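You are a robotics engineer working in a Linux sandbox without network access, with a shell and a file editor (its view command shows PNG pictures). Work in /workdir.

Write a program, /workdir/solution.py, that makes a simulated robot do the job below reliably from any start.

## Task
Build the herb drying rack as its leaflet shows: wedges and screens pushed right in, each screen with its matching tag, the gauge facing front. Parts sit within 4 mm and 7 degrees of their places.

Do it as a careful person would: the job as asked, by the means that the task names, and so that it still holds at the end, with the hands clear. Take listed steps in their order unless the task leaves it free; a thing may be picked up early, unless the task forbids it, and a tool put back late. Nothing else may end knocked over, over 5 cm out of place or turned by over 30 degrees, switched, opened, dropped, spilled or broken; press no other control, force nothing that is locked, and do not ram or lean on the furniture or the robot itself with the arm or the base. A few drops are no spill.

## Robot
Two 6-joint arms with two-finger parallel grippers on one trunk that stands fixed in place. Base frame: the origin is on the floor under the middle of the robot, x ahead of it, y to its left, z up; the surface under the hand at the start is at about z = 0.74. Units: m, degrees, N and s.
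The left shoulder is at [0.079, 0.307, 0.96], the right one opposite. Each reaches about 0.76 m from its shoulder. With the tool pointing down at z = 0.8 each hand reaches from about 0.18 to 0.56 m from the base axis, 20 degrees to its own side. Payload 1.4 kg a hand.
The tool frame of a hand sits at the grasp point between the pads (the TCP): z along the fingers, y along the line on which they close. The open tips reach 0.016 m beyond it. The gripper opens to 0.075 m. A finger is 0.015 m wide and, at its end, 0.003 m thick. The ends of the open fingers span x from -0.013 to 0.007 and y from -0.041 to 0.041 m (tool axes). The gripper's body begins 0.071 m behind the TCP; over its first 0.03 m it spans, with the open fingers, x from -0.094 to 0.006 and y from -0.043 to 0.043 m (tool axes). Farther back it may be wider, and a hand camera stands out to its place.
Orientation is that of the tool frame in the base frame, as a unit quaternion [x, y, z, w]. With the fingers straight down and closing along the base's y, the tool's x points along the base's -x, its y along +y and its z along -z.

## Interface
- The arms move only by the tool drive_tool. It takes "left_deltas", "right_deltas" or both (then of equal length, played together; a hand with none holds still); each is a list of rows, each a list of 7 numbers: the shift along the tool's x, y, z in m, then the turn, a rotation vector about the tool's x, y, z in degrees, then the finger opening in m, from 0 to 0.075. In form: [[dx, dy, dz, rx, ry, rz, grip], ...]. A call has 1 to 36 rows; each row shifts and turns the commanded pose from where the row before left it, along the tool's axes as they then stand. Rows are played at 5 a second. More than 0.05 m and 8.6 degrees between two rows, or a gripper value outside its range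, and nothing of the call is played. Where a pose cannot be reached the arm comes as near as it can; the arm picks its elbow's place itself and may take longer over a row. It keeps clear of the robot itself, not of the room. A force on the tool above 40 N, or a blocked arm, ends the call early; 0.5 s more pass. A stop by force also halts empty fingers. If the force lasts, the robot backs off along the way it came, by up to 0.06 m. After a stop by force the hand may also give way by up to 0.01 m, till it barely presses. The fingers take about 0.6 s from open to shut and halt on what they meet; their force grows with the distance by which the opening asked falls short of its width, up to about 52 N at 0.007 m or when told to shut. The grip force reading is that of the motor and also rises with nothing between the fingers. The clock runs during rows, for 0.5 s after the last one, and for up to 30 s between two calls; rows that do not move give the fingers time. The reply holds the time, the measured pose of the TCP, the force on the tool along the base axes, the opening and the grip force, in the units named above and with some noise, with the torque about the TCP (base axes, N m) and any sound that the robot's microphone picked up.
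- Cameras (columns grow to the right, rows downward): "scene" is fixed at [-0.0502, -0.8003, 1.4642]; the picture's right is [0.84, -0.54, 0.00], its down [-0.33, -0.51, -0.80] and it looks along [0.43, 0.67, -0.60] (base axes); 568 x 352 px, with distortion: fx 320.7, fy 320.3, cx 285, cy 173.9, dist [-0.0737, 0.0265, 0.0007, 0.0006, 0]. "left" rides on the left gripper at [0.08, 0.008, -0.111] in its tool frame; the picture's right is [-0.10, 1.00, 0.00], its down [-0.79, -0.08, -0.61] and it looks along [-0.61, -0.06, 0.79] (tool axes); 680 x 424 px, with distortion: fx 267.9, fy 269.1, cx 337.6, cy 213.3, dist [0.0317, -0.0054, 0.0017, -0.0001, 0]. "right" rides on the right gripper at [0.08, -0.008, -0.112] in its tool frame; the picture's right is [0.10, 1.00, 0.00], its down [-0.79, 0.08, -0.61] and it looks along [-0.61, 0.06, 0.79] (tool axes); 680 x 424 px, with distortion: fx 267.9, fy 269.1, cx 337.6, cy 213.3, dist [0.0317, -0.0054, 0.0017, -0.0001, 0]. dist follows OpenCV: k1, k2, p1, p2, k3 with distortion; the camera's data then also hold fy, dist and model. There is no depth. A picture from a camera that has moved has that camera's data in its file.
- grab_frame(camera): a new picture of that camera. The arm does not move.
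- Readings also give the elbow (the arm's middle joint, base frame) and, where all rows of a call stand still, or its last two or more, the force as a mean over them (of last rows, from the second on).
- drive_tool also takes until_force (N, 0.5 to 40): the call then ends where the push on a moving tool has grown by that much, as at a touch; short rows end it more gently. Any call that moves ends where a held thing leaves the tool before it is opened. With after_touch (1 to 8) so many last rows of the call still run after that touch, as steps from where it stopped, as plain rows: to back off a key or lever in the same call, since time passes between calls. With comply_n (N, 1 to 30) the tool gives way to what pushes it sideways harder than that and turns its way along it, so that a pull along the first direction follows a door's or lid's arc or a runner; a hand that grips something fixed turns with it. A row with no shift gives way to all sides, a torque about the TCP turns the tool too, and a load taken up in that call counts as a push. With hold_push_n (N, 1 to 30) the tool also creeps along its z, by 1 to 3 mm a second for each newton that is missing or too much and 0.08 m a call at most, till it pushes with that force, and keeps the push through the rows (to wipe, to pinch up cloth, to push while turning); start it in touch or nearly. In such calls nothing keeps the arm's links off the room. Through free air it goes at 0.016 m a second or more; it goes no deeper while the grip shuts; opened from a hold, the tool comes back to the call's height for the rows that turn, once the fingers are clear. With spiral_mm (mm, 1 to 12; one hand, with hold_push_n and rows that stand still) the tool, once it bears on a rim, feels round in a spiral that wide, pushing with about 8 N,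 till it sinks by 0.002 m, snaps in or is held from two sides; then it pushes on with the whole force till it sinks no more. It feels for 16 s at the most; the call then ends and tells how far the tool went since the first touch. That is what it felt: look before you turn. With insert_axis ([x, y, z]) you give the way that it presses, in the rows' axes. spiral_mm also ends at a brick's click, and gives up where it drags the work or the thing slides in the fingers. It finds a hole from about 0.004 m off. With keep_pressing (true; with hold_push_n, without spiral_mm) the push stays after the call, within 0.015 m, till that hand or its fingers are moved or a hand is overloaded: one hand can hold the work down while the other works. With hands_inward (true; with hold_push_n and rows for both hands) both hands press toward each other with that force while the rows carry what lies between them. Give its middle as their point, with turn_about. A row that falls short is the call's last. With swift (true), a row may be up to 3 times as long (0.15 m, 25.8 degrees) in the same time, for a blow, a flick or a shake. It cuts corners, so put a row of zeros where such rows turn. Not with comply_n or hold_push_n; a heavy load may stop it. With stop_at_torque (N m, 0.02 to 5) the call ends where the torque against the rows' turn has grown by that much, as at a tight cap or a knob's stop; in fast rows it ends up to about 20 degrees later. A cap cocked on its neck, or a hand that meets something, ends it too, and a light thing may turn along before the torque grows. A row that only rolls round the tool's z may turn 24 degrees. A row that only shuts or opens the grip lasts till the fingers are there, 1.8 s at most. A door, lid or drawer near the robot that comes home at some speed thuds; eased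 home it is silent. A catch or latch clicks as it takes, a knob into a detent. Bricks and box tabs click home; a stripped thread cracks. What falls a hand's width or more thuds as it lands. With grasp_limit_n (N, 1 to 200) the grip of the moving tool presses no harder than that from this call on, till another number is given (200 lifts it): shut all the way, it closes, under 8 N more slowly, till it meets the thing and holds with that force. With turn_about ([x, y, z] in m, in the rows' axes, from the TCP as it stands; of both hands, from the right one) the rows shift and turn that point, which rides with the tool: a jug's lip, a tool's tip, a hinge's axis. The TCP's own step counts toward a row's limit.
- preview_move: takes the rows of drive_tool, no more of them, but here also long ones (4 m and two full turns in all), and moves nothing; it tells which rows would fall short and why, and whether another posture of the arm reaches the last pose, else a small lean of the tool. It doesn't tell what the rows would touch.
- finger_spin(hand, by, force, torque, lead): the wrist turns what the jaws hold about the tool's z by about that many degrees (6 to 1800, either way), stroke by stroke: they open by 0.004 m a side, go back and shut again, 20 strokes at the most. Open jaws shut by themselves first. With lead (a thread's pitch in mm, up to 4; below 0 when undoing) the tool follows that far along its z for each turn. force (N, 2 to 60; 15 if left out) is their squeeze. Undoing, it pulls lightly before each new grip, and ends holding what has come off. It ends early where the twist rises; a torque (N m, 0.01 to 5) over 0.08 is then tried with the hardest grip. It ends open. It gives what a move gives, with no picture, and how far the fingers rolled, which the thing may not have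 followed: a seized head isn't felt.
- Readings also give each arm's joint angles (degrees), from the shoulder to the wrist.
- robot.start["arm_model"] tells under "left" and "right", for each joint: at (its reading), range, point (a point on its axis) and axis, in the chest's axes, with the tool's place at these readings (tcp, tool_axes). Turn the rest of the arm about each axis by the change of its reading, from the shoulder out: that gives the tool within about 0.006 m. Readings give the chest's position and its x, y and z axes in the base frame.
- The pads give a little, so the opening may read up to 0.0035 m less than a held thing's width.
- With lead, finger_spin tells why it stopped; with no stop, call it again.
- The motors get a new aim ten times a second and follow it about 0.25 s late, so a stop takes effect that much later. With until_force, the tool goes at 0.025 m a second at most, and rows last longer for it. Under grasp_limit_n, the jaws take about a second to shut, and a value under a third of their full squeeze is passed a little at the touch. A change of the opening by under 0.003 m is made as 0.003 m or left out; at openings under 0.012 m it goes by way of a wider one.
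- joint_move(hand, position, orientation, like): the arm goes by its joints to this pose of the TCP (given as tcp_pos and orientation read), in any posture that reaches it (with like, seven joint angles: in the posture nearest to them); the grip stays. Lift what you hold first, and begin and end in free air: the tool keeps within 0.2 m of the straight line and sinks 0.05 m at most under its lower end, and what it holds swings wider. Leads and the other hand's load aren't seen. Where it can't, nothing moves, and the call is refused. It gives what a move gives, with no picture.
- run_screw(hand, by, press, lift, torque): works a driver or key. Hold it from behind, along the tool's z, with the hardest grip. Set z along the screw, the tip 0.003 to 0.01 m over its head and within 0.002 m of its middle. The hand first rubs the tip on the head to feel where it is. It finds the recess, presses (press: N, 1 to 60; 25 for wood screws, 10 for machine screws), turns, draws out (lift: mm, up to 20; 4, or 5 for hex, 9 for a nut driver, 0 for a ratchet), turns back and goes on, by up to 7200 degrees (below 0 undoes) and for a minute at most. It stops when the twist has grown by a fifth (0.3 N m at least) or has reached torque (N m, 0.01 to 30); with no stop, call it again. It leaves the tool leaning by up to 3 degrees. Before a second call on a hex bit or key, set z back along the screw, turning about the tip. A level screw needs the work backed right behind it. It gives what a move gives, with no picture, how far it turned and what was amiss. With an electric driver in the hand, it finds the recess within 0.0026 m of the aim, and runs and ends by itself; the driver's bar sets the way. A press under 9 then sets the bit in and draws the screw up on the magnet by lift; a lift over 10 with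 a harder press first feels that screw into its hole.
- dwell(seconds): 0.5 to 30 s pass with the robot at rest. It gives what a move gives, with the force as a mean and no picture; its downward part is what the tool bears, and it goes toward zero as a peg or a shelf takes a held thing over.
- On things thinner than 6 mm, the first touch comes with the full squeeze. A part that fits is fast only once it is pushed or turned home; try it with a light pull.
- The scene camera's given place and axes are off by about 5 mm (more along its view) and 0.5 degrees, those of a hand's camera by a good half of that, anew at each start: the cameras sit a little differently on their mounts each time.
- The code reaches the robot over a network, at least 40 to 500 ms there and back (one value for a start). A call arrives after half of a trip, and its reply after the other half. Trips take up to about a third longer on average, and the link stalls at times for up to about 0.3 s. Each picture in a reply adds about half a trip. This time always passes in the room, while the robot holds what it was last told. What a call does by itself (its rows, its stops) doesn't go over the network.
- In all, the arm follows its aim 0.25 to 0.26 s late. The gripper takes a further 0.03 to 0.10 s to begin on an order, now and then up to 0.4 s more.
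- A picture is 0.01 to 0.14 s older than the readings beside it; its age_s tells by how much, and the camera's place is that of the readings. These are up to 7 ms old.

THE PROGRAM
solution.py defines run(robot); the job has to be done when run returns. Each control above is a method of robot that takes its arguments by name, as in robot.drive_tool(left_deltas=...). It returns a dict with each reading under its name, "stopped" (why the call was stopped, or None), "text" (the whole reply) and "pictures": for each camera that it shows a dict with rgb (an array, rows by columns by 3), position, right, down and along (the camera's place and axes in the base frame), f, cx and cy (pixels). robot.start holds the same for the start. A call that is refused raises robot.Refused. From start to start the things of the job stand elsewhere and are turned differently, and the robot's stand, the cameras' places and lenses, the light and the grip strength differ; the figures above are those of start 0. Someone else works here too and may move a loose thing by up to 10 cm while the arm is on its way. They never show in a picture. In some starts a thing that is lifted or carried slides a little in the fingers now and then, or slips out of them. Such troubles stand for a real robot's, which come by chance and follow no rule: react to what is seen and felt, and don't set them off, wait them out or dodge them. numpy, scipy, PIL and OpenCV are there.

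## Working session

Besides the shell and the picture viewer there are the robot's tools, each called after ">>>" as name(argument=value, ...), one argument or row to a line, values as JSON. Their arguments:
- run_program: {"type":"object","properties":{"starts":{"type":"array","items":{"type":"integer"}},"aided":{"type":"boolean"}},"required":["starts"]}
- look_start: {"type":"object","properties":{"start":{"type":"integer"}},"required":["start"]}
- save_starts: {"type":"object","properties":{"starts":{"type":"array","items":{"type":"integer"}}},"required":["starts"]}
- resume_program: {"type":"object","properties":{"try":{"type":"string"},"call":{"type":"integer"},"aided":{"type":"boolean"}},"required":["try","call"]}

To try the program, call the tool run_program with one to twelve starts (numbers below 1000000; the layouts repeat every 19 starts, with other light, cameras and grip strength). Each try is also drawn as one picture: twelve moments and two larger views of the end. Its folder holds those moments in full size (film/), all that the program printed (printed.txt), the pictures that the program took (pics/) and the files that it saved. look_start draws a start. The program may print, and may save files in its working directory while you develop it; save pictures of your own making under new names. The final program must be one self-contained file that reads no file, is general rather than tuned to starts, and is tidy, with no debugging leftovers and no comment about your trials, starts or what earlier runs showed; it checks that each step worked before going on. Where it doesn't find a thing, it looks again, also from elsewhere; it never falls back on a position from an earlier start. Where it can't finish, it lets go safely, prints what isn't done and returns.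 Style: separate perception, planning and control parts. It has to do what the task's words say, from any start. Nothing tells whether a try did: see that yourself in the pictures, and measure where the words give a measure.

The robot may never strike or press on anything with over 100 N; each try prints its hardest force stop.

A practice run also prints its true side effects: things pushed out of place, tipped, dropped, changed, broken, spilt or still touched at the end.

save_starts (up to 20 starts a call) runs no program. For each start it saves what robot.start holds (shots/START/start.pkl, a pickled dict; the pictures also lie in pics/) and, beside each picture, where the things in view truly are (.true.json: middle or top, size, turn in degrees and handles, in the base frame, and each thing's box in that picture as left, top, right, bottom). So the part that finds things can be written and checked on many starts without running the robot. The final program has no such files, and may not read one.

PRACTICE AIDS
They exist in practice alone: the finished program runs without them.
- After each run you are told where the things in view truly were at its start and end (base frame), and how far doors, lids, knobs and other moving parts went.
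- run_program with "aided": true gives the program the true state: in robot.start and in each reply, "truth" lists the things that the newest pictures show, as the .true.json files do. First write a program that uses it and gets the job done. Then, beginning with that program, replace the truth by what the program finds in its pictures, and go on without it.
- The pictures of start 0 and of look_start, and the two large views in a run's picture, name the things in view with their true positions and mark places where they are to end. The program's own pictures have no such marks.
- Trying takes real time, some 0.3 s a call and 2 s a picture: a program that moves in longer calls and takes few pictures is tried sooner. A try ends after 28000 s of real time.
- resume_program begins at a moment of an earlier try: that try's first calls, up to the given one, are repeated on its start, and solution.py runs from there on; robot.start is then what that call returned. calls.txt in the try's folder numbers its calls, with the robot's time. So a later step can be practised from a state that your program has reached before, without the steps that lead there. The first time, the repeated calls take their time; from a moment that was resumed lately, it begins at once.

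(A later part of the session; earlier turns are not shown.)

```bash
cd /workdir && cat src/25_parts.py src/30_arm.py src/40_estimate.py
```

```text
@dataclass
class Pinch:
    """A pair of faces to hold: their normal and distance, and spots between them, as x, y, z and cost."""
    normal: np.ndarray
    width: float
    spots: list


@dataclass(eq=False)
class Kind:
    """What is common to parts of one sort."""
    name: str
    shape: Shape
    pinches: list
    weight: float = 0.0                 # newtons
    way: np.ndarray = None              # in which it goes in, in its own axes
    depth: float = 0.0                  # from the mouth of its seat to the end
    tips: list = None                   # its points that have to find the way in
    rise: float = 0.0                   # by how much it is carried above its seat on the way in
    shortfalls: tuple = (0.0,)          # how far from the end it may be let go, to be pushed home later
    symmetries: tuple = (np.eye(4),)
    level: bool = False                 # whether it has to stay the right way up
    clamp: object = None                # what the fingers close on to squeeze it home


def frame_kind():
    spots = [(side * x, 0, z, cost) for side in (1, -1)
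             for x, z, cost in ((42, 168, 0.1), (25, 171, 0.05), (42, 152, 0.1), (42, 114, 0.1))]
    pinches = [Pinch(Y, 8, spots + [(0, 0, 171, 0), (0, 0, 186, 0.1)]), Pinch(X, 30, [(0, 0, 196, 0.5)])]
    pinches += [Pinch(X, 16, [(side * 42, 0, z, 0.4) for side in (1, -1) for z in (80, 118)])]
    return Kind("side frame", frame_shape(), pinches, 0.8, -Z, 18 * MM, [(-35, 0, -18), (35, 0, -18)])


def bar_kind():
    pinches = [Pinch(X, 48, [(0, y, z, abs(y) / 300) for y in range(-84, 85, 28) for z in (4, 8, 12)]),
               Pinch(Z, 16, [(x, y, 8, 0.2 + abs(y) / 300) for x in (-15, 15) for y in (-40, 0, 40)])]
    return Kind("top bar", bar_shape(), pinches, 0.8, -Z, 35 * MM, [(0, -FRAME_OFFSET, 0), (0, FRAME_OFFSET, 0)],
                symmetries=(np.eye(4), turn(Z, np.pi)), level=True)


def wedge_kind():
    pinches = [Pinch(X, 13, [(-12, y, z, 0) for y in (-4, 0, 4) for z in (15, 18, 20)]),
               Pinch(Y, 14, [(x, 0, z, 0) for x in (-12, -15) for z in (6, 12, 18)]),
               Pinch(Z, 24, [(-12, y, 12, 0.1) for y in (-4, 0, 4)])]
    head_and_tenon = Shape([block((-26, 10), 14, (9, 19)), block((-26, 26), 8, (0, 8.5))])
    clamp = Kind("wedge and tenon", head_and_tenon, [Pinch(X, 36, [(-8, y, z, 0) for y in (-3, 0, 3) for z in (12, 14, 16)])])
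    return Kind("wedge", wedge_shape(), pinches, 0.05, X, 24 * MM, [(17, 0, 4), (-5, 0, 4)], 1.2 * MM, (0.0, 12 * MM), clamp=clamp)


def screen_kind(herb):
    pinches = [Pinch(Y, 14.6, [(x, 0, z, cost) for x, cost in ((-51, 0), (-56, 0.03), (-61, 0.12)) for z in (8, 10, 12)]),
               Pinch(Y, 26, [(-50, 44, 10, 0.5)]), Pinch(X, 6, [(-37, side * 73, 10, 0.7) for side in (1, -1)])]
    return Kind(herb + " screen", screen_shape(herb), pinches, 0.6, X, 101 * MM, [(67, -66, 0), (67, 66, 0)], 4 * MM,
                (0.0, 25 * MM), level=True)


def tag_kind(herb):
    pinches = [Pinch(Y, 36, [(0, 0, 20, 0), (0, 0, 23, 0.05)]),
               Pinch(X, 4, [(0, y, 21, abs(y) / 200) for y in (-11, 0, 11)])]
    return Kind(herb + " tag", tag_shape(herb), pinches, 0.03, -Z, 12 * MM, [(0, -6, 0), (0, 6, 0)])


def gauge_kind():
    pinches = [Pinch(Y, 44, [(0, 0, 40, 0)]), Pinch(X, 14, [(0, 0, 40, 0), (0, 0, 52, 0.05), (0, 12, 44, 0.1), (0, -12, 44, 0.1)])]
    return Kind("gauge", gauge_shape(), pinches, 0.4, -Z, 13 * MM, [(0, -5, 0), (0, 5, 0)])


@dataclass(eq=False)
class Seat:
    """A part's place in the rack: its pose on the base, the seats of the parts that hold it, the part
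    once it is there, whether that was seen to be right, and the grips that came to nothing."""
    name: str
    kind: Kind
    nominal: np.ndarray
    holders: tuple = ()
    part: object = None
    done: bool = False
    failed_grips: tuple = ()


def leaflet_seats():
    """The seats in the order of the leaflet's steps."""
    frame, wedge = frame_kind(), wedge_kind()
    frames = (Seat("right frame", frame, shift_mm(0, -FRAME_OFFSET, BASE_TOP)),
              Seat("left frame", frame, shift_mm(0, FRAME_OFFSET, BASE_TOP) @ turn(Z, np.pi)))
    bar = Seat("top bar", bar_kind(), shift_mm(z=BAR_UNDERSIDE), frames)
    seats = [*frames, bar]
    for side, seat in zip(("right", "left"), frames):
        pinned = seat.nominal @ shift_mm(0, -1.5, BAR_TOP - BASE_TOP) @ turn(Z, -np.pi / 2)
        seats.append(Seat(side + " wedge", wedge, pinned, (seat,)))
    for level, herb in enumerate(HERBS):
        screen = Seat(herb + " screen", screen_kind(herb), shift_mm(-16, 0, FIRST_RUNNER + level * RUNNER_PITCH), frames)
        seats += [screen, Seat(herb + " tag", tag_kind(herb), screen.nominal @ shift_mm(-48.7, 44, 4), (screen,))]
    return [*seats, Seat("gauge", gauge_kind(), shift_mm(z=BAR_TOP - 13), (bar,))]


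# Where the board's own holders keep parts, as far as they do.
HOLDER_POSES = {
    "side frame": [shift_mm(90, 337, 22), shift_mm(90, 393, 22) @ turn(Z, np.pi)],
    "nettle tag": [shift_mm(-115, 334, 5)], "calendula tag": [shift_mm(-115, 396, 5)],
    "lavender tag": [shift_mm(-45, 334, 5)], "chamomile tag": [shift_mm(-45, 396, 5)],
    "gauge": [shift_mm(80, -395, 5) @ turn(Z, quarter * np.pi / 2) for quarter in range(4)],
}


# ==================================================================================================
# Arms.  Joint angles are counted from the pose with the upper arm upright and the hand ahead, and
# poses are given from the point where the first joint's axis meets the height of the shoulder.
# ==================================================================================================

SIDES = ("left", "right")
ARM_ROOTS = {"left": shift_mm(60, 300, 960), "right": shift_mm(60, -300, 960)}
LINKS = np.array([[0, 0, 0], [20, 0, 0], [0, 0, 264], [245, 0, 60], [74, 0, 0], [0, 0, 0]]) * MM
JOINT_AXES = np.array([Z, Y, Y, Y, Z, X])
JOINT_LIMITS = np.array([[-148, 148], [-88, 118], [-88, 85], [-88, 88], [-88, 88], [-118, 118]]) * DEG
WRIST_TO_TOOL = shift_mm(166.3, 0, -44.1) @ turn(Y, np.pi / 2)
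FULL_OPENING = 75 * MM


def link_poses(joints):
    """The poses of the six links and of the tool."""
    pose, poses = np.eye(4), []
    for i in range(6):
        pose = pose @ make_pose(LINKS[i]) @ turn(JOINT_AXES[i], joints[..., i])
        poses.append(pose)
    return np.stack([*poses, pose @ WRIST_TO_TOOL], -3)


def tool_pose(joints):
    return link_poses(joints)[..., 6, :, :]


def solve_joints(tool):
    """The joint angles for a tool pose; the elbow is straight where the pose is out of reach."""
    wrist = tool @ invert(WRIST_TO_TOOL)
    place = wrist[..., :3, 3]
    heading = np.arctan2(place[..., 1], place[..., 0])
    m = turn(Z, -heading) @ wrist
    swing = np.arcsin(np.clip(m[..., 1, 0], -1, 1))
    dip = np.arctan2(-m[..., 2, 0], m[..., 0, 0])
    roll = np.arctan2(-m[..., 1, 2], m[..., 1, 1])
    out = length(place[..., :2]) - LINKS[1, 0] - LINKS[4, 0] * np.cos(dip)
    up = place[..., 2] + LINKS[4, 0] * np.sin(dip)
    upper, fore = length(LINKS[2]), length(LINKS[3])
    bend = np.arccos(np.clip((out ** 2 + up ** 2 - upper ** 2 - fore ** 2) / (2 * upper * fore), -1, 1))
    shoulder = np.arctan2(out, up) - np.arctan2(fore * np.sin(bend), upper + fore * np.cos(bend))
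    elbow = bend - np.arctan2(LINKS[3, 0], LINKS[3, 2])
    return np.stack([heading, shoulder, elbow, dip - shoulder - elbow, swing, roll], -1)


def joint_room(joints):
    """How far the joints are from their stops and the elbow from being stretched."""
    stops = np.minimum(joints - JOINT_LIMITS[:, 0], JOINT_LIMITS[:, 1] - joints).min(-1)
    return np.minimum(stops, (joints[..., 2] + np.arctan2(LINKS[3, 0], LINKS[3, 2])) / 2 - 4 * DEG)


def joint_twists(poses):
    """The twist of the tool, about the arm's root, for a turn of each joint."""
    axes = (poses[..., :6, :3, :3] @ JOINT_AXES[:, :, None])[..., 0]
    return np.concatenate([np.cross(poses[..., :6, :3, 3], axes), axes], -1)


LINK_MASSES = np.array([0, 1.0, 0.9, 0.45, 0.4, 0.6])
LINK_MIDDLES = np.array([[0, 0, 0], [0, 0, 132], [122, 0, 30], [37, 0, 20], [0, 0, 0], [76, 0, -4]]) * MM


def gravity_torques(poses):
    middles = (poses[..., :6, :3, :3] @ LINK_MIDDLES[:, :, None])[..., 0] + poses[..., :6, :3, 3]
    twists = joint_twists(poses)
    rises = twists[..., :, None, 2] + np.cross(twists[..., :, None, 3:], middles[..., None, :, :])[..., 2]
    return -9.81 * (np.triu(rises) @ LINK_MASSES)


# A joint's true angle differs from its reading by an offset, by sag under the torque that it bears,
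# by backlash and by a remainder that changes from posture to posture.  These are the terms' usual
# sizes and spreads, six to a row.
JOINT_ERROR_USUAL = np.array([[0, 0, 0, 0, 0, 0], [0, 0.05, 0.01, 0.36, 0.6, 0.3],
                              [-0.09, 0, 0, 0.12, 0.1, 0], [0, 0, 0, 0, 0, 0]]).ravel() * DEG
JOINT_ERROR_SPREAD = np.array([[0.5, 0.6, 0.6, 1.8, 1.8, 1.8], [0, 0.04, 0.04, 0.15, 0.25, 0.3],
                               [0.04, 0, 0, 0.06, 0.06, 0.05], [0.05, 0.04, 0.04, 0.08, 0.08, 0.1]]).ravel() * DEG
ROOT_ERROR_USUAL = twist_pose([0, 0, -1.3 * MM, 0, -1.05 * DEG, 0])
ROOT_ERROR_SPREAD = np.array([4 * MM, 4 * MM, 2.5 * MM, 0.2 * DEG, 0.4 * DEG, 0.1 * DEG])
CAMERA_ERROR_SPREAD = np.array([2.5 * MM] * 3 + [0.7 * DEG] * 3)


def joint_error_factors(joints, heading_drift):
    """What the four rows of error terms are multiplied by; heading_drift is joint 1's last way."""
    torques = gravity_torques(link_poses(joints))
    slack = np.tanh(torques / 0.03)
    slack[..., 0] = heading_drift
    return np.stack([np.ones_like(torques), torques, slack, np.ones_like(torques)], -2)


# A finger's sections from the tip back, in the tool's axes: z, the back edge's x, and the thickness.
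FINGER_SECTIONS = np.array([[16, -4, 2.5], [0, -19, 4.5], [-10, -28, 6.5], [-20, -38, 10], [-32, -50, 15.5],
                            [-41, -63, 19.5], [-48, -80, 22], [-52, -96, 23], [-70, -96, 28]]) * MM
FINGER_FRONT = 7 * MM
PAD_SPOTS = np.array([[-1, 0, 11], [-3, 0, 6], [-5, 0, 1]]) * MM
PAD = make_pose(PAD_SPOTS[1])
HAND_BODY = block((-96, 8), 84, (-90, -61))[0]


def finger_corners(sections):
    """Corners of the finger on the side of +y, with the hand shut."""
    return np.array([(x, y, z) for z, back, thickness in sections
                     for x in (FINGER_FRONT, back) for y in (0, thickness)])


def finger_points():
    points = []
    for z in np.array([16, 12, 8, 4, 0, -5, -10, -16, -22, -29, -36, -43, -48, -52, -61, -70]) * MM:
        back, thickness = (np.interp(-z, -FINGER_SECTIONS[:, 0], FINGER_SECTIONS[:, i]) for i in (1, 2))
        count = min(2 + int((FINGER_FRONT - back) / (6 * MM)), 7)
        points += [(x, y, z) for x in np.linspace(FINGER_FRONT, back, count) for y in (0, thickness)]
        points += [(x, thickness / 2, z) for x in (FINGER_FRONT, back) if thickness > 8 * MM]
    return np.array(points)


FINGER_POINTS = finger_points()
FINGER_HULLS = [finger_corners(FINGER_SECTIONS[:4]), finger_corners(FINGER_SECTIONS[3:6]),
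                finger_corners(FINGER_SECTIONS[5:])]


def sphere_row(start, end, count, radius):
    return np.column_stack([np.linspace(start, end, count), np.full(count, radius)]) * MM


# Spheres that cover the rest of the arm, as x, y, z and radius, by the index of their link.
ARM_SPHERES = {
    0: sphere_row((0, 0, -75), (15, 0, 0), 3, 55),
    1: sphere_row((0, 0, 50), (0, 0, 264), 6, 45),
    2: sphere_row((10, 0, 50), (245, 0, 60), 8, 38),
    3: np.vstack([sphere_row((25, 0, 0), (50, 0, 5), 2, 36), sphere_row((74, 0, 47), (74, 0, 70), 2, 36)]),
    6: np.vstack([*(sphere_row((-86, y, -78), (-3, y, -78), 6, 13) for y in (-32, -11, 11, 32)),
                  sphere_row((-44, 0, -105), (-44, 0, -175), 5, 31), sphere_row((-83, -9, -97), (-83, 9, -97), 2, 16),
                  sphere_row((-10, 0, -121), (70, 0, -121), 9, 9), sphere_row((88, -9, -121), (88, 9, -121), 2, 17)]),
}
HAND_LUMPS = np.array([[0, 0, 4, 20], [-8, 0, -20, 34], [-10, 0, -65, 46], [-65, 0, -70, 46], [-44, 0, -125, 36],
                       [-44, 0, -170, 40], [30, 0, -121, 18], [82, 0, -121, 27]]) * MM
HAND_BODY_SPHERE = ARM_SPHERES[6][0, 3]
SPHERE_RADII = np.concatenate([spheres[:, 3] for spheres in ARM_SPHERES.values()])
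SPHERE_LINKS = np.concatenate([np.full(len(spheres), link) for link, spheres in ARM_SPHERES.items()])


def sphere_centres(poses):
    return np.concatenate([transform(poses[..., link, :, :], spheres[:, :3])
                           for link, spheres in ARM_SPHERES.items()], -2)


def both_fingers(points, opening):
    """Points of one finger, placed on both fingers at an opening."""
    one = points + opening / 2 * Y
    return np.vstack([one, one * (1, -1, 1)])


def aimed_tool(position, yaw=0.0, pitch=0.0, roll=0.0):
    """A tool pose.  With no turn the fingers point down, and pitch raises them toward +x."""
    return make_pose(position) @ turn(Z, yaw) @ turn(Y, np.pi - np.asarray(pitch)) @ turn(Z, roll)


# ==================================================================================================
# Perception: the estimate of where everything is
# ==================================================================================================

def spread(shift, angle):
    """Standard deviations of a twist, from millimetres and degrees: one number or three of each."""
    return np.concatenate([np.broadcast_to(shift, 3) * MM, np.broadcast_to(angle, 3) * DEG])


class Frame:
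    """A pose that is estimated relative to a parent frame, or to the board if it has none."""
    slot = slice(0, 0)

    def __init__(self, parent, value):
        self.parent, self.value = parent, value

    @property
    def local(self):
        return self.value

    @property
    def pose(self):
        return self.local if self.parent is None else self.parent.pose @ self.local

    def stepped(self, value, step):
        return value @ twist_pose(step)

    def own_jacobian(self):
        return adjoint(self.pose)

    def jacobian(self, size):
        """The twist of this frame about the board's origin for a change in each unknown."""
        matrix = np.zeros((6, size)) if self.parent is None else self.parent.jacobian(size)
        if self.slot.stop:
            matrix[:, self.slot] = self.own_jacobian()
        return matrix


class Body(Frame):
    """A frame with a shape.  It takes part in seeing and planning only while it is known."""

    def __init__(self, name, shape, parent=None, value=np.eye(4), known=True):
        super().__init__(parent, value)
        self.name, self.shape, self.known = name, shape, known

    @property
    def centre(self):
        return place_of(self.pose, self.shape.centre)

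    @property
    def held(self):
        return isinstance(self.parent, Arm)


class Part(Body):
    """A loose part of the kit.  grip is how it was last taken, seat its place in the rack once it is
    there, and lost_at where it was last if it has gone missing."""

    def __init__(self, kind):
        super().__init__(kind.name, kind.shape, known=False)
        self.kind, self.grip, self.seat, self.lost_at = kind, None, None, None


class Arm(Frame):
    """An arm.  As a frame it is the true pose of the tool, and its value is the joints' errors."""

    def __init__(self, side, robot_frame):
        super().__init__(Frame(robot_frame, ARM_ROOTS[side] @ ROOT_ERROR_USUAL), JOINT_ERROR_USUAL)
        self.side = side
        self.camera = Frame(self, np.eye(4))
        self.joints = np.zeros(6)
        self.heading_drift = 0.0
        self.opening = FULL_OPENING

    def errors(self, joints):
        return (joint_error_factors(joints, self.heading_drift) * self.value.reshape(4, 6)).sum(-2)

    @property
    def true_joints(self):
        return self.joints + self.errors(self.joints)

    @property
    def local(self):
        return tool_pose(self.true_joints)

    def stepped(self, value, step):
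        return value + step

    def own_jacobian(self):
        twists = joint_twists(link_poses(self.true_joints)).T
        factors = joint_error_factors(self.joints, self.heading_drift)
        return adjoint(self.parent.pose) @ np.tile(twists, 4) * factors.ravel()

    def links_at(self, joints):
        """The links' true poses when the joints read these angles."""
        return self.parent.pose @ link_poses(joints + self.errors(joints))

    def joints_for(self, tool):
        """The joint readings at which the tool truly has a pose."""
        true = solve_joints(invert(self.parent.pose) @ tool)
        return true - self.errors(true - self.errors(true))


class Estimate:
    """The frames and the joint covariance of their errors: an iterated Kalman filter."""

    def __init__(self):
        self.frames, self.covariance = [], np.zeros((0, 0))

    @property
    def size(self):
        return len(self.covariance)

    def add(self, frame, spreads):
        frame.slot = slice(self.size, self.size + len(spreads))
        self.covariance = np.pad(self.covariance, (0, len(spreads)))
        self.covariance[frame.slot, frame.slot] = np.diag(spreads ** 2)
        self.frames.append(frame)
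        return frame

    def loosen(self, frame, spreads, axes):
        """Adds uncertainty to a frame, with spreads given in the axes of some pose."""
        mapping = adjoint(invert(frame.pose) @ axes) * spreads
        self.covariance[frame.slot, frame.slot] += mapping @ mapping.T

    def reset(self, frame, parent, value, spreads, axes=None):
        """Gives a frame a new parent and pose, unrelated to its old one."""
        frame.parent, frame.value = parent, value
        self.covariance[frame.slot] = self.covariance[:, frame.slot] = 0
        self.loosen(frame, spreads, frame.pose if axes is None else axes)

    def arm_moved(self, arm, joints):
        """Takes new joint readings; the posture-bound part of the arm's error fades with the move."""
        change = joints - arm.joints
        kept = np.exp(-length(change) / (25 * DEG))
        fading = slice(arm.slot.stop - 6, arm.slot.stop)
        self.covariance[fading] *= kept
        self.covariance[:, fading] *= kept
        self.covariance[fading, fading] += np.diag((1 - kept ** 2) * JOINT_ERROR_SPREAD[-6:] ** 2)
        arm.value = arm.value * np.repeat([1, 1, 1, kept], 6)
        arm.heading_drift = float(np.clip(arm.heading_drift + change[0] / (0.15 * DEG), -1, 1))
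        arm.joints = joints

    def relative_jacobian(self, frame, other, axes=np.eye(4)):
        return adjoint(invert(axes)) @ (frame.jacobian(self.size) - other.jacobian(self.size))

    def relative_covariance(self, frame, other, axes):
        jacobian = self.relative_jacobian(frame, other, axes)
        return jacobian @ self.covariance @ jacobian.T

    def values(self):
        return [frame.value for frame in self.frames]

    def belief(self):
        return self.values(), self.covariance.copy()

    def restore(self, belief):
        self.apply(belief[0], np.zeros(self.size))
        self.covariance = belief[1].copy()

    def apply(self, values, correction):
        for frame, value in zip(self.frames, values):
            frame.value = frame.stepped(value, correction[frame.slot])

    def narrowed(self, information):
        """The covariance after measurements with this information matrix."""
        result = np.linalg.solve(np.eye(self.size) + self.covariance @ information, self.covariance)
        return (result + result.T) / 2
```

```bash
cd /workdir && cat src/42_picture.py
```

```text
# ==================================================================================================
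# Perception: edges and colours in a picture
# ==================================================================================================

GAMMA = 2.2
DARK_FLOOR = (25 / 255) ** GAMMA
EDGE_BINS = 12
COLOUR_WEIGHT = 0.7
EVIDENCE_UNIT = 1 / 40

# Each paint's hue in degrees and its saturation, each followed by its tolerance.
PAINTS = {
    "teal": (120, 65, 0.2, 0.17), "pine": (29, 9, 0.58, 0.2), "cherry": (22, 6, 0.62, 0.15),
    "walnut": (22, 6, 0.6, 0.15), "red": (7, 8, 0.72, 0.2), "brass": (36, 16, 0.85, 0.24),
    "dial": (40, 120, 0.1, 0.28), "nettle": (86, 22, 0.65, 0.28), "nettle bed": (78, 18, 0.7, 0.3),
    "calendula": (25, 8, 0.92, 0.19), "calendula bed": (25, 8, 0.95, 0.2), "lavender": (295, 35, 0.42, 0.22),
    "lavender bed": (295, 35, 0.42, 0.22), "chamomile": (44, 11, 0.8, 0.26), "chamomile bed": (42, 10, 0.72, 0.28),
}


class Lens:
    """A pinhole camera; pictures are straightened to fit it."""

    def __init__(self, data):
        self.height, self.width = data["rgb"].shape[:2]
        self.focal, self.middle = data["f"], np.array([data["cx"], data["cy"]])
        actual, ideal = (np.array([[data["f"], 0, data["cx"]], [0, fy, data["cy"]], [0, 0, 1]])
                         for fy in (data.get("fy", data["f"]), data["f"]))
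        self.maps = cv2.initUndistortRectifyMap(actual, np.array(data.get("dist", np.zeros(5)), float), None, ideal,
                                                (self.width, self.height), cv2.CV_32FC1)
        self.usable = cv2.erode(self.straighten(np.ones((self.height, self.width), np.float32)), np.ones((9, 9)),
                                borderValue=0) > 0.99

    def straighten(self, image):
        return cv2.remap(image, *self.maps, cv2.INTER_CUBIC)

    def pixels(self, points):
        """The pixels of points in the camera's axes."""
        return points[..., :2] / np.maximum(points[..., 2:], 1e-3) * self.focal + self.middle

    def cells(self, points, step=1):
        """The same as indices into a flattened image, which may be coarser by a step; points out of
        view land on the unusable border."""
        scale = np.float32(self.focal / step) / np.maximum(points[..., 2], np.float32(1e-3))
        columns, rows = (np.clip(points[..., axis] * scale + np.float32((self.middle[axis] + 0.5) / step), 0, size // step - 1)
                         .astype(np.int32) for axis, size in enumerate((self.width, self.height)))
        return rows * (self.width // step) + columns

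    def shows(self, points):
        return self.usable.take(self.cells(points)) & (points[..., 2] > 0.03)

    def rays(self, pixels):
        return np.concatenate([(pixels - self.middle) / self.focal, np.ones(pixels.shape[:-1] + (1,))], -1)


def colour_contrast(change):
    """One number for a relative change of the three colours, with weight on a change of hue."""
    grey = change.mean(-1, keepdims=True)
    return np.sqrt(grey[..., 0] ** 2 + 4 * ((change - grey) ** 2).sum(-1))


def edge_strength(contrast):
    return np.clip((contrast - 0.04) / 0.2, 0, 1)


def direction_bins(normal_u, normal_v):
    slopes = normal_v / (np.abs(normal_u) + np.float32(1e-12)) * np.sign(normal_u + np.float32(1e-20))
    return (np.arctan(slopes) * np.float32(EDGE_BINS / np.pi) + np.float32(EDGE_BINS + 0.5)).astype(np.int32) % EDGE_BINS


def map_step(sigma):
    """By how much a map with this blur may be coarser than the picture."""
    return 1 if sigma <= 2 else 2 if sigma <= 4 else 4


def coarser(image, step):
    size = image.shape[1] // step, image.shape[0] // step
    return cv2.resize(image[:size[1] * step, :size[0] * step].astype(np.float32), size, interpolation=cv2.INTER_AREA)


def blurred(image, sigma, step):
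    """A blurred copy of an image, coarser by a step."""
    working = map_step(sigma)
    result = cv2.GaussianBlur(coarser(image, working), (0, 0), sigma / working)
    return cv2.resize(result, (image.shape[1] // step, image.shape[0] // step))


def packed(evidence):
    return np.clip(np.rint(evidence / EVIDENCE_UNIT), -127, 127).astype(np.int8)


class Picture:
    """A hand camera's picture.  pose is where it was taken from, free marks what the arms don't hide."""

    def __init__(self, rgb, lens, arm, free):
        self.lens, self.arm, self.free = lens, arm, free
        self.light = np.maximum(lens.straighten((rgb.astype(np.float32) / 255) ** GAMMA), 0)
        self.pose = arm.camera.pose
        self.matched, self.fits = False, {}
        self._maps = {}

    def edge_offsets(self, pixels, normals, sigma):
        """How far across from each pixel the picture has an edge, and how sure that is (0 to 1)."""
        across = np.arange(-int(3 * sigma) - 2, int(3 * sigma) + 2.1, 0.5)
        along = np.linspace(-2, 2, 3)
        grid = (pixels[:, None, None] + across[:, None, None] * normals[:, None, None]
                + along[:, None] * (normals[:, ::-1] * (-1, 1))[:, None, None]).astype(np.float32)
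        grid = grid.reshape(len(pixels), -1, 2)
        profile = cv2.remap(self.light, grid, None, cv2.INTER_LINEAR, borderMode=cv2.BORDER_REPLICATE)
        profile = profile.reshape(len(pixels), len(across), len(along), 3).mean(2)
        level = profile.mean((1, 2), keepdims=True) + DARK_FLOOR
        contrast = colour_contrast((profile[:, 4:] - profile[:, :-4]) / level / GAMMA)
        before, here, after = contrast[:, :-2], contrast[:, 1:-1], contrast[:, 2:]
        peak = (here >= before) & (here > after)
        places = across[3:-3] + peak * 0.25 * (before - after) / np.minimum(before - 2 * here + after, -1e-9)
        weights = peak * edge_strength(here) * np.exp(-0.5 * (places / sigma) ** 2)
        total = weights.sum(1)
        return (weights * places).sum(1) / (total + 1e-9), total / (total + 0.15)

    def shows(self, points):
        """Whether points, in the board's frame, fall on free pixels."""
        return self.free.take(self.lens.cells(transform(invert(self.pose), points)))

    @cached_property
    def _thin_edges(self):
        """The pixels on thinned edges: their flat indices, strengths and directions."""
        logs = cv2.GaussianBlur(np.log(self.light + DARK_FLOOR) / GAMMA, (0, 0), 0.7)
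        grey = logs.mean(2, keepdims=True)
        channels = np.concatenate([grey, 2 * (logs - grey)], 2)
        du, dv = (cv2.Sobel(channels, cv2.CV_32F, *order, scale=0.3) for order in ((1, 0), (0, 1)))
        uu, vv, uv = (np.einsum("ijk,ijk->ij", a, b) for a, b in ((du, du), (dv, dv), (du, dv)))
        contrast, angle = np.sqrt(np.hypot(uu - vv, 2 * uv)), 0.5 * np.arctan2(2 * uv, uu - vv)
        rows, columns = np.indices(angle.shape, np.float32)
        strength = edge_strength(contrast) * self.free
        for sign in (1, -1):
            beside = cv2.remap(contrast, columns + sign * np.cos(angle), rows + sign * np.sin(angle), cv2.INTER_LINEAR)
            strength[contrast < beside] = 0
        indices = np.flatnonzero(strength)
        return indices, strength.take(indices), angle.take(indices)

    def edge_evidence(self, bins, points, sigma):
        """For points in the camera's axes, the log odds of an edge of some direction near each,
        against the clutter around."""
        step = map_step(sigma)
        if sigma not in self._maps:
            indices, strength, angle = self._thin_edges
            floor, free, edges, maps = 0.03 / sigma, coarser(self.free, step) > 0.9, np.zeros(self.free.shape, np.float32), []
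            for direction in np.arange(EDGE_BINS) * np.pi / EDGE_BINS:
                edges.put(indices, strength * np.exp(11 * (np.cos(2 * (angle - direction)) - 1)))
                near, around = blurred(edges, sigma, step), blurred(edges, 8 + 3 * sigma, step)
                maps.append(packed(np.log((floor + near) / (floor + around)) * free))
            self._maps[sigma] = np.array(maps)
        maps = self._maps[sigma]
        return maps.take(bins * maps[0].size + self.lens.cells(points, step)) * np.float32(EVIDENCE_UNIT)

    @cached_property
    def _hsv(self):
        return cv2.cvtColor(coarser(self.light, 2) ** np.float32(1 / GAMMA), cv2.COLOR_RGB2HSV)

    def paint_evidence(self, paint, points, sigma, spot=False):
        """For points in the camera's axes, from -1 to 1, whether they have a paint's colour.  For a
        mere spot of it, wide stretches of that colour count for little."""
        step, key = max(2, map_step(sigma)), (paint, sigma, spot)
        if key not in self._maps:
            hue, hue_tolerance, saturation, saturation_tolerance = PAINTS[paint]
            hues, saturations, values = cv2.split(self._hsv)
            off = np.square(np.square(((hues - hue + 180) % 360 - 180) / hue_tolerance))
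            off += np.square(np.square((saturations - saturation) / saturation_tolerance))
            evidence = (2 / (1 + off) - 1) * np.clip((values - 0.03) / 0.07, 0, 1) * coarser(self.free, 2)
            evidence[(evidence < 0) & (values > 0.97)] *= 0.2
            if spot:
                evidence -= np.clip(1.5 * blurred(np.maximum(evidence, 0), 16, 1) - 0.4, 0, 1) * (evidence > 0)
            self._maps[key] = packed(blurred(evidence, sigma / 2, step // 2) * (coarser(self.free, step) > 0.9))
        return self._maps[key].take(self.lens.cells(points, step)) * np.float32(EVIDENCE_UNIT)


def edge_geometry(lens, camera, edges):
    """For edge samples in the board's frame: pixels, normals in the picture, how each sample moves
    along its normal with a twist of its body, and pixels per metre across and along the edge."""
    local = edges.moved(invert(camera))
    depth = np.maximum(local.points[:, 2:], 1e-3)
    slopes = local.points[:, :2] / depth
    tangents = (local.ways[:, :2] - slopes * local.ways[:, 2:]) * lens.focal / depth
    normals = unit(tangents)[:, ::-1] * (-1, 1)
    pushes = np.column_stack([normals, -(normals * slopes).sum(1)]) * lens.focal / depth @ camera[:3, :3].T
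    return (lens.pixels(local.points), normals, np.hstack([pushes, np.cross(edges.points, pushes)]),
            length(pushes), length(tangents))


def edge_weights(trust, lines, across_scale, along_pixels):
    """Weights of edge samples, such that a whole line counts no more than its model is worth."""
    weights = trust * np.minimum(along_pixels / 3, 1) / 0.5 ** 2
    line_variance = 0.25 ** 2 + (0.2 * MM * across_scale) ** 2
    return weights / (1 + 0.5 * line_variance * np.bincount(lines, weights)[lines])


def edge_equations(picture, camera, body, edges, sigma):
    """The normal equations for the twist that would lay edges of a body on those of a picture."""
    pixels, normals, rows, across, along = edge_geometry(picture.lens, camera, edges.moved(body.pose))
    offsets, trust = picture.edge_offsets(pixels, normals, sigma)
    weights = edge_weights(trust, edges.labels, across, along * body.shape.spacing) / max(1, sigma) ** 2
    return (rows.T * weights) @ rows, rows.T @ (weights * offsets)


def applied(matrices, vectors):
    """Each of many matrices times each of many vectors, with the components on the last axis."""
    products = matrices.reshape(-1, vectors.shape[1]).astype(np.float32) @ vectors.T.astype(np.float32)
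    return np.swapaxes(products.reshape(len(matrices), -1, len(vectors)), 1, 2)


def match_scores(shape, poses, picture, sigma, hidden=(False, False)):
    """How well a shape, at each of many poses, explains the edges and colours of a picture.  hidden
    marks edge and face samples to leave out.  The more blurred the picture, the fewer samples are used."""
    every = 1 + sigma // 2
    (edges, edges_seen), (faces, faces_seen) = ((samples[::every], (seen & ~np.asarray(out))[:, ::every])
                                                for (samples, seen), out in zip(shape.sketch, hidden))
    placed = invert(picture.pose) @ poses
    views = np.argmax((invert(placed)[:, :3, 3] - shape.centre).astype(np.float32) @ VIEW_DIRECTIONS.T, 1)
    rotations = placed[:, :3, :3]
    carried = np.concatenate([rotations, np.cross(placed[:, :3, 3:], rotations, axis=1)], 2)[:, :2]
    normals = applied(carried, np.hstack([np.cross(edges.points, edges.ways), edges.ways]))
    points = applied(placed[:, :3], np.pad(edges.points, ((0, 0), (0, 1)), constant_values=1))
    evidence = picture.edge_evidence(direction_bins(normals[..., 0], normals[..., 1]), points, sigma)
    scores = (evidence * edges_seen[views]).mean(1)
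    for paint in np.unique(faces.labels):
        painted = faces.labels == paint
        points = applied(placed[:, :3], np.pad(faces.points[painted], ((0, 0), (0, 1)), constant_values=1))
        evidence = picture.paint_evidence(paint, points, sigma, shape.small) * faces_seen[:, painted][views]
        scores += COLOUR_WEIGHT * evidence.sum(1) / len(faces)
    return scores


def climb_peaks(score, samples, widths, sigmas, rng, peaks, size=14, children=60):
    """Finds separate peaks of a score, starting from rows of parameters.  Each peak gets a small
    population that evolves while the pictures are blurred less and less; weak peaks drop out.
    widths are the parameters' rough peak widths.  Returns the best rows and their scores."""
    scores = np.concatenate([score(chunk, sigmas[0]) for chunk in np.array_split(samples, 1 + len(samples) // 1500)])
    seeds = []
    while len(seeds) < peaks and np.isfinite(scores).any():
        seeds.append(samples[scores.argmax()])
        scores[length((samples - seeds[-1]) / widths) < 1.5] = -np.inf
    groups = np.array(seeds)[:, None] + 0.6 * widths * rng.normal(size=(len(seeds), children, len(widths)))
    groups[:, 0] = seeds
    for number, sigma in enumerate(sigmas):
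        scores = score(groups.reshape(-1, len(widths)), sigma).reshape(groups.shape[:2])
        kept = np.argsort(-scores.max(1))[:max(3, int(peaks * 0.85 ** number))]
        best = np.take_along_axis(groups[kept], np.argsort(-scores[kept], 1)[:, :size, None], 1)
        picks = best[np.arange(len(best))[:, None], rng.integers(size, size=(3, len(best), children))]
        trials = (picks[0] + best[:, :1]) / 2 + rng.uniform(0.3, 1.1, picks.shape[1:3] + (1,)) * (picks[1] - picks[2])
        groups = np.concatenate([best, trials], 1)
    return best[:, 0], scores[kept].max(1)
```

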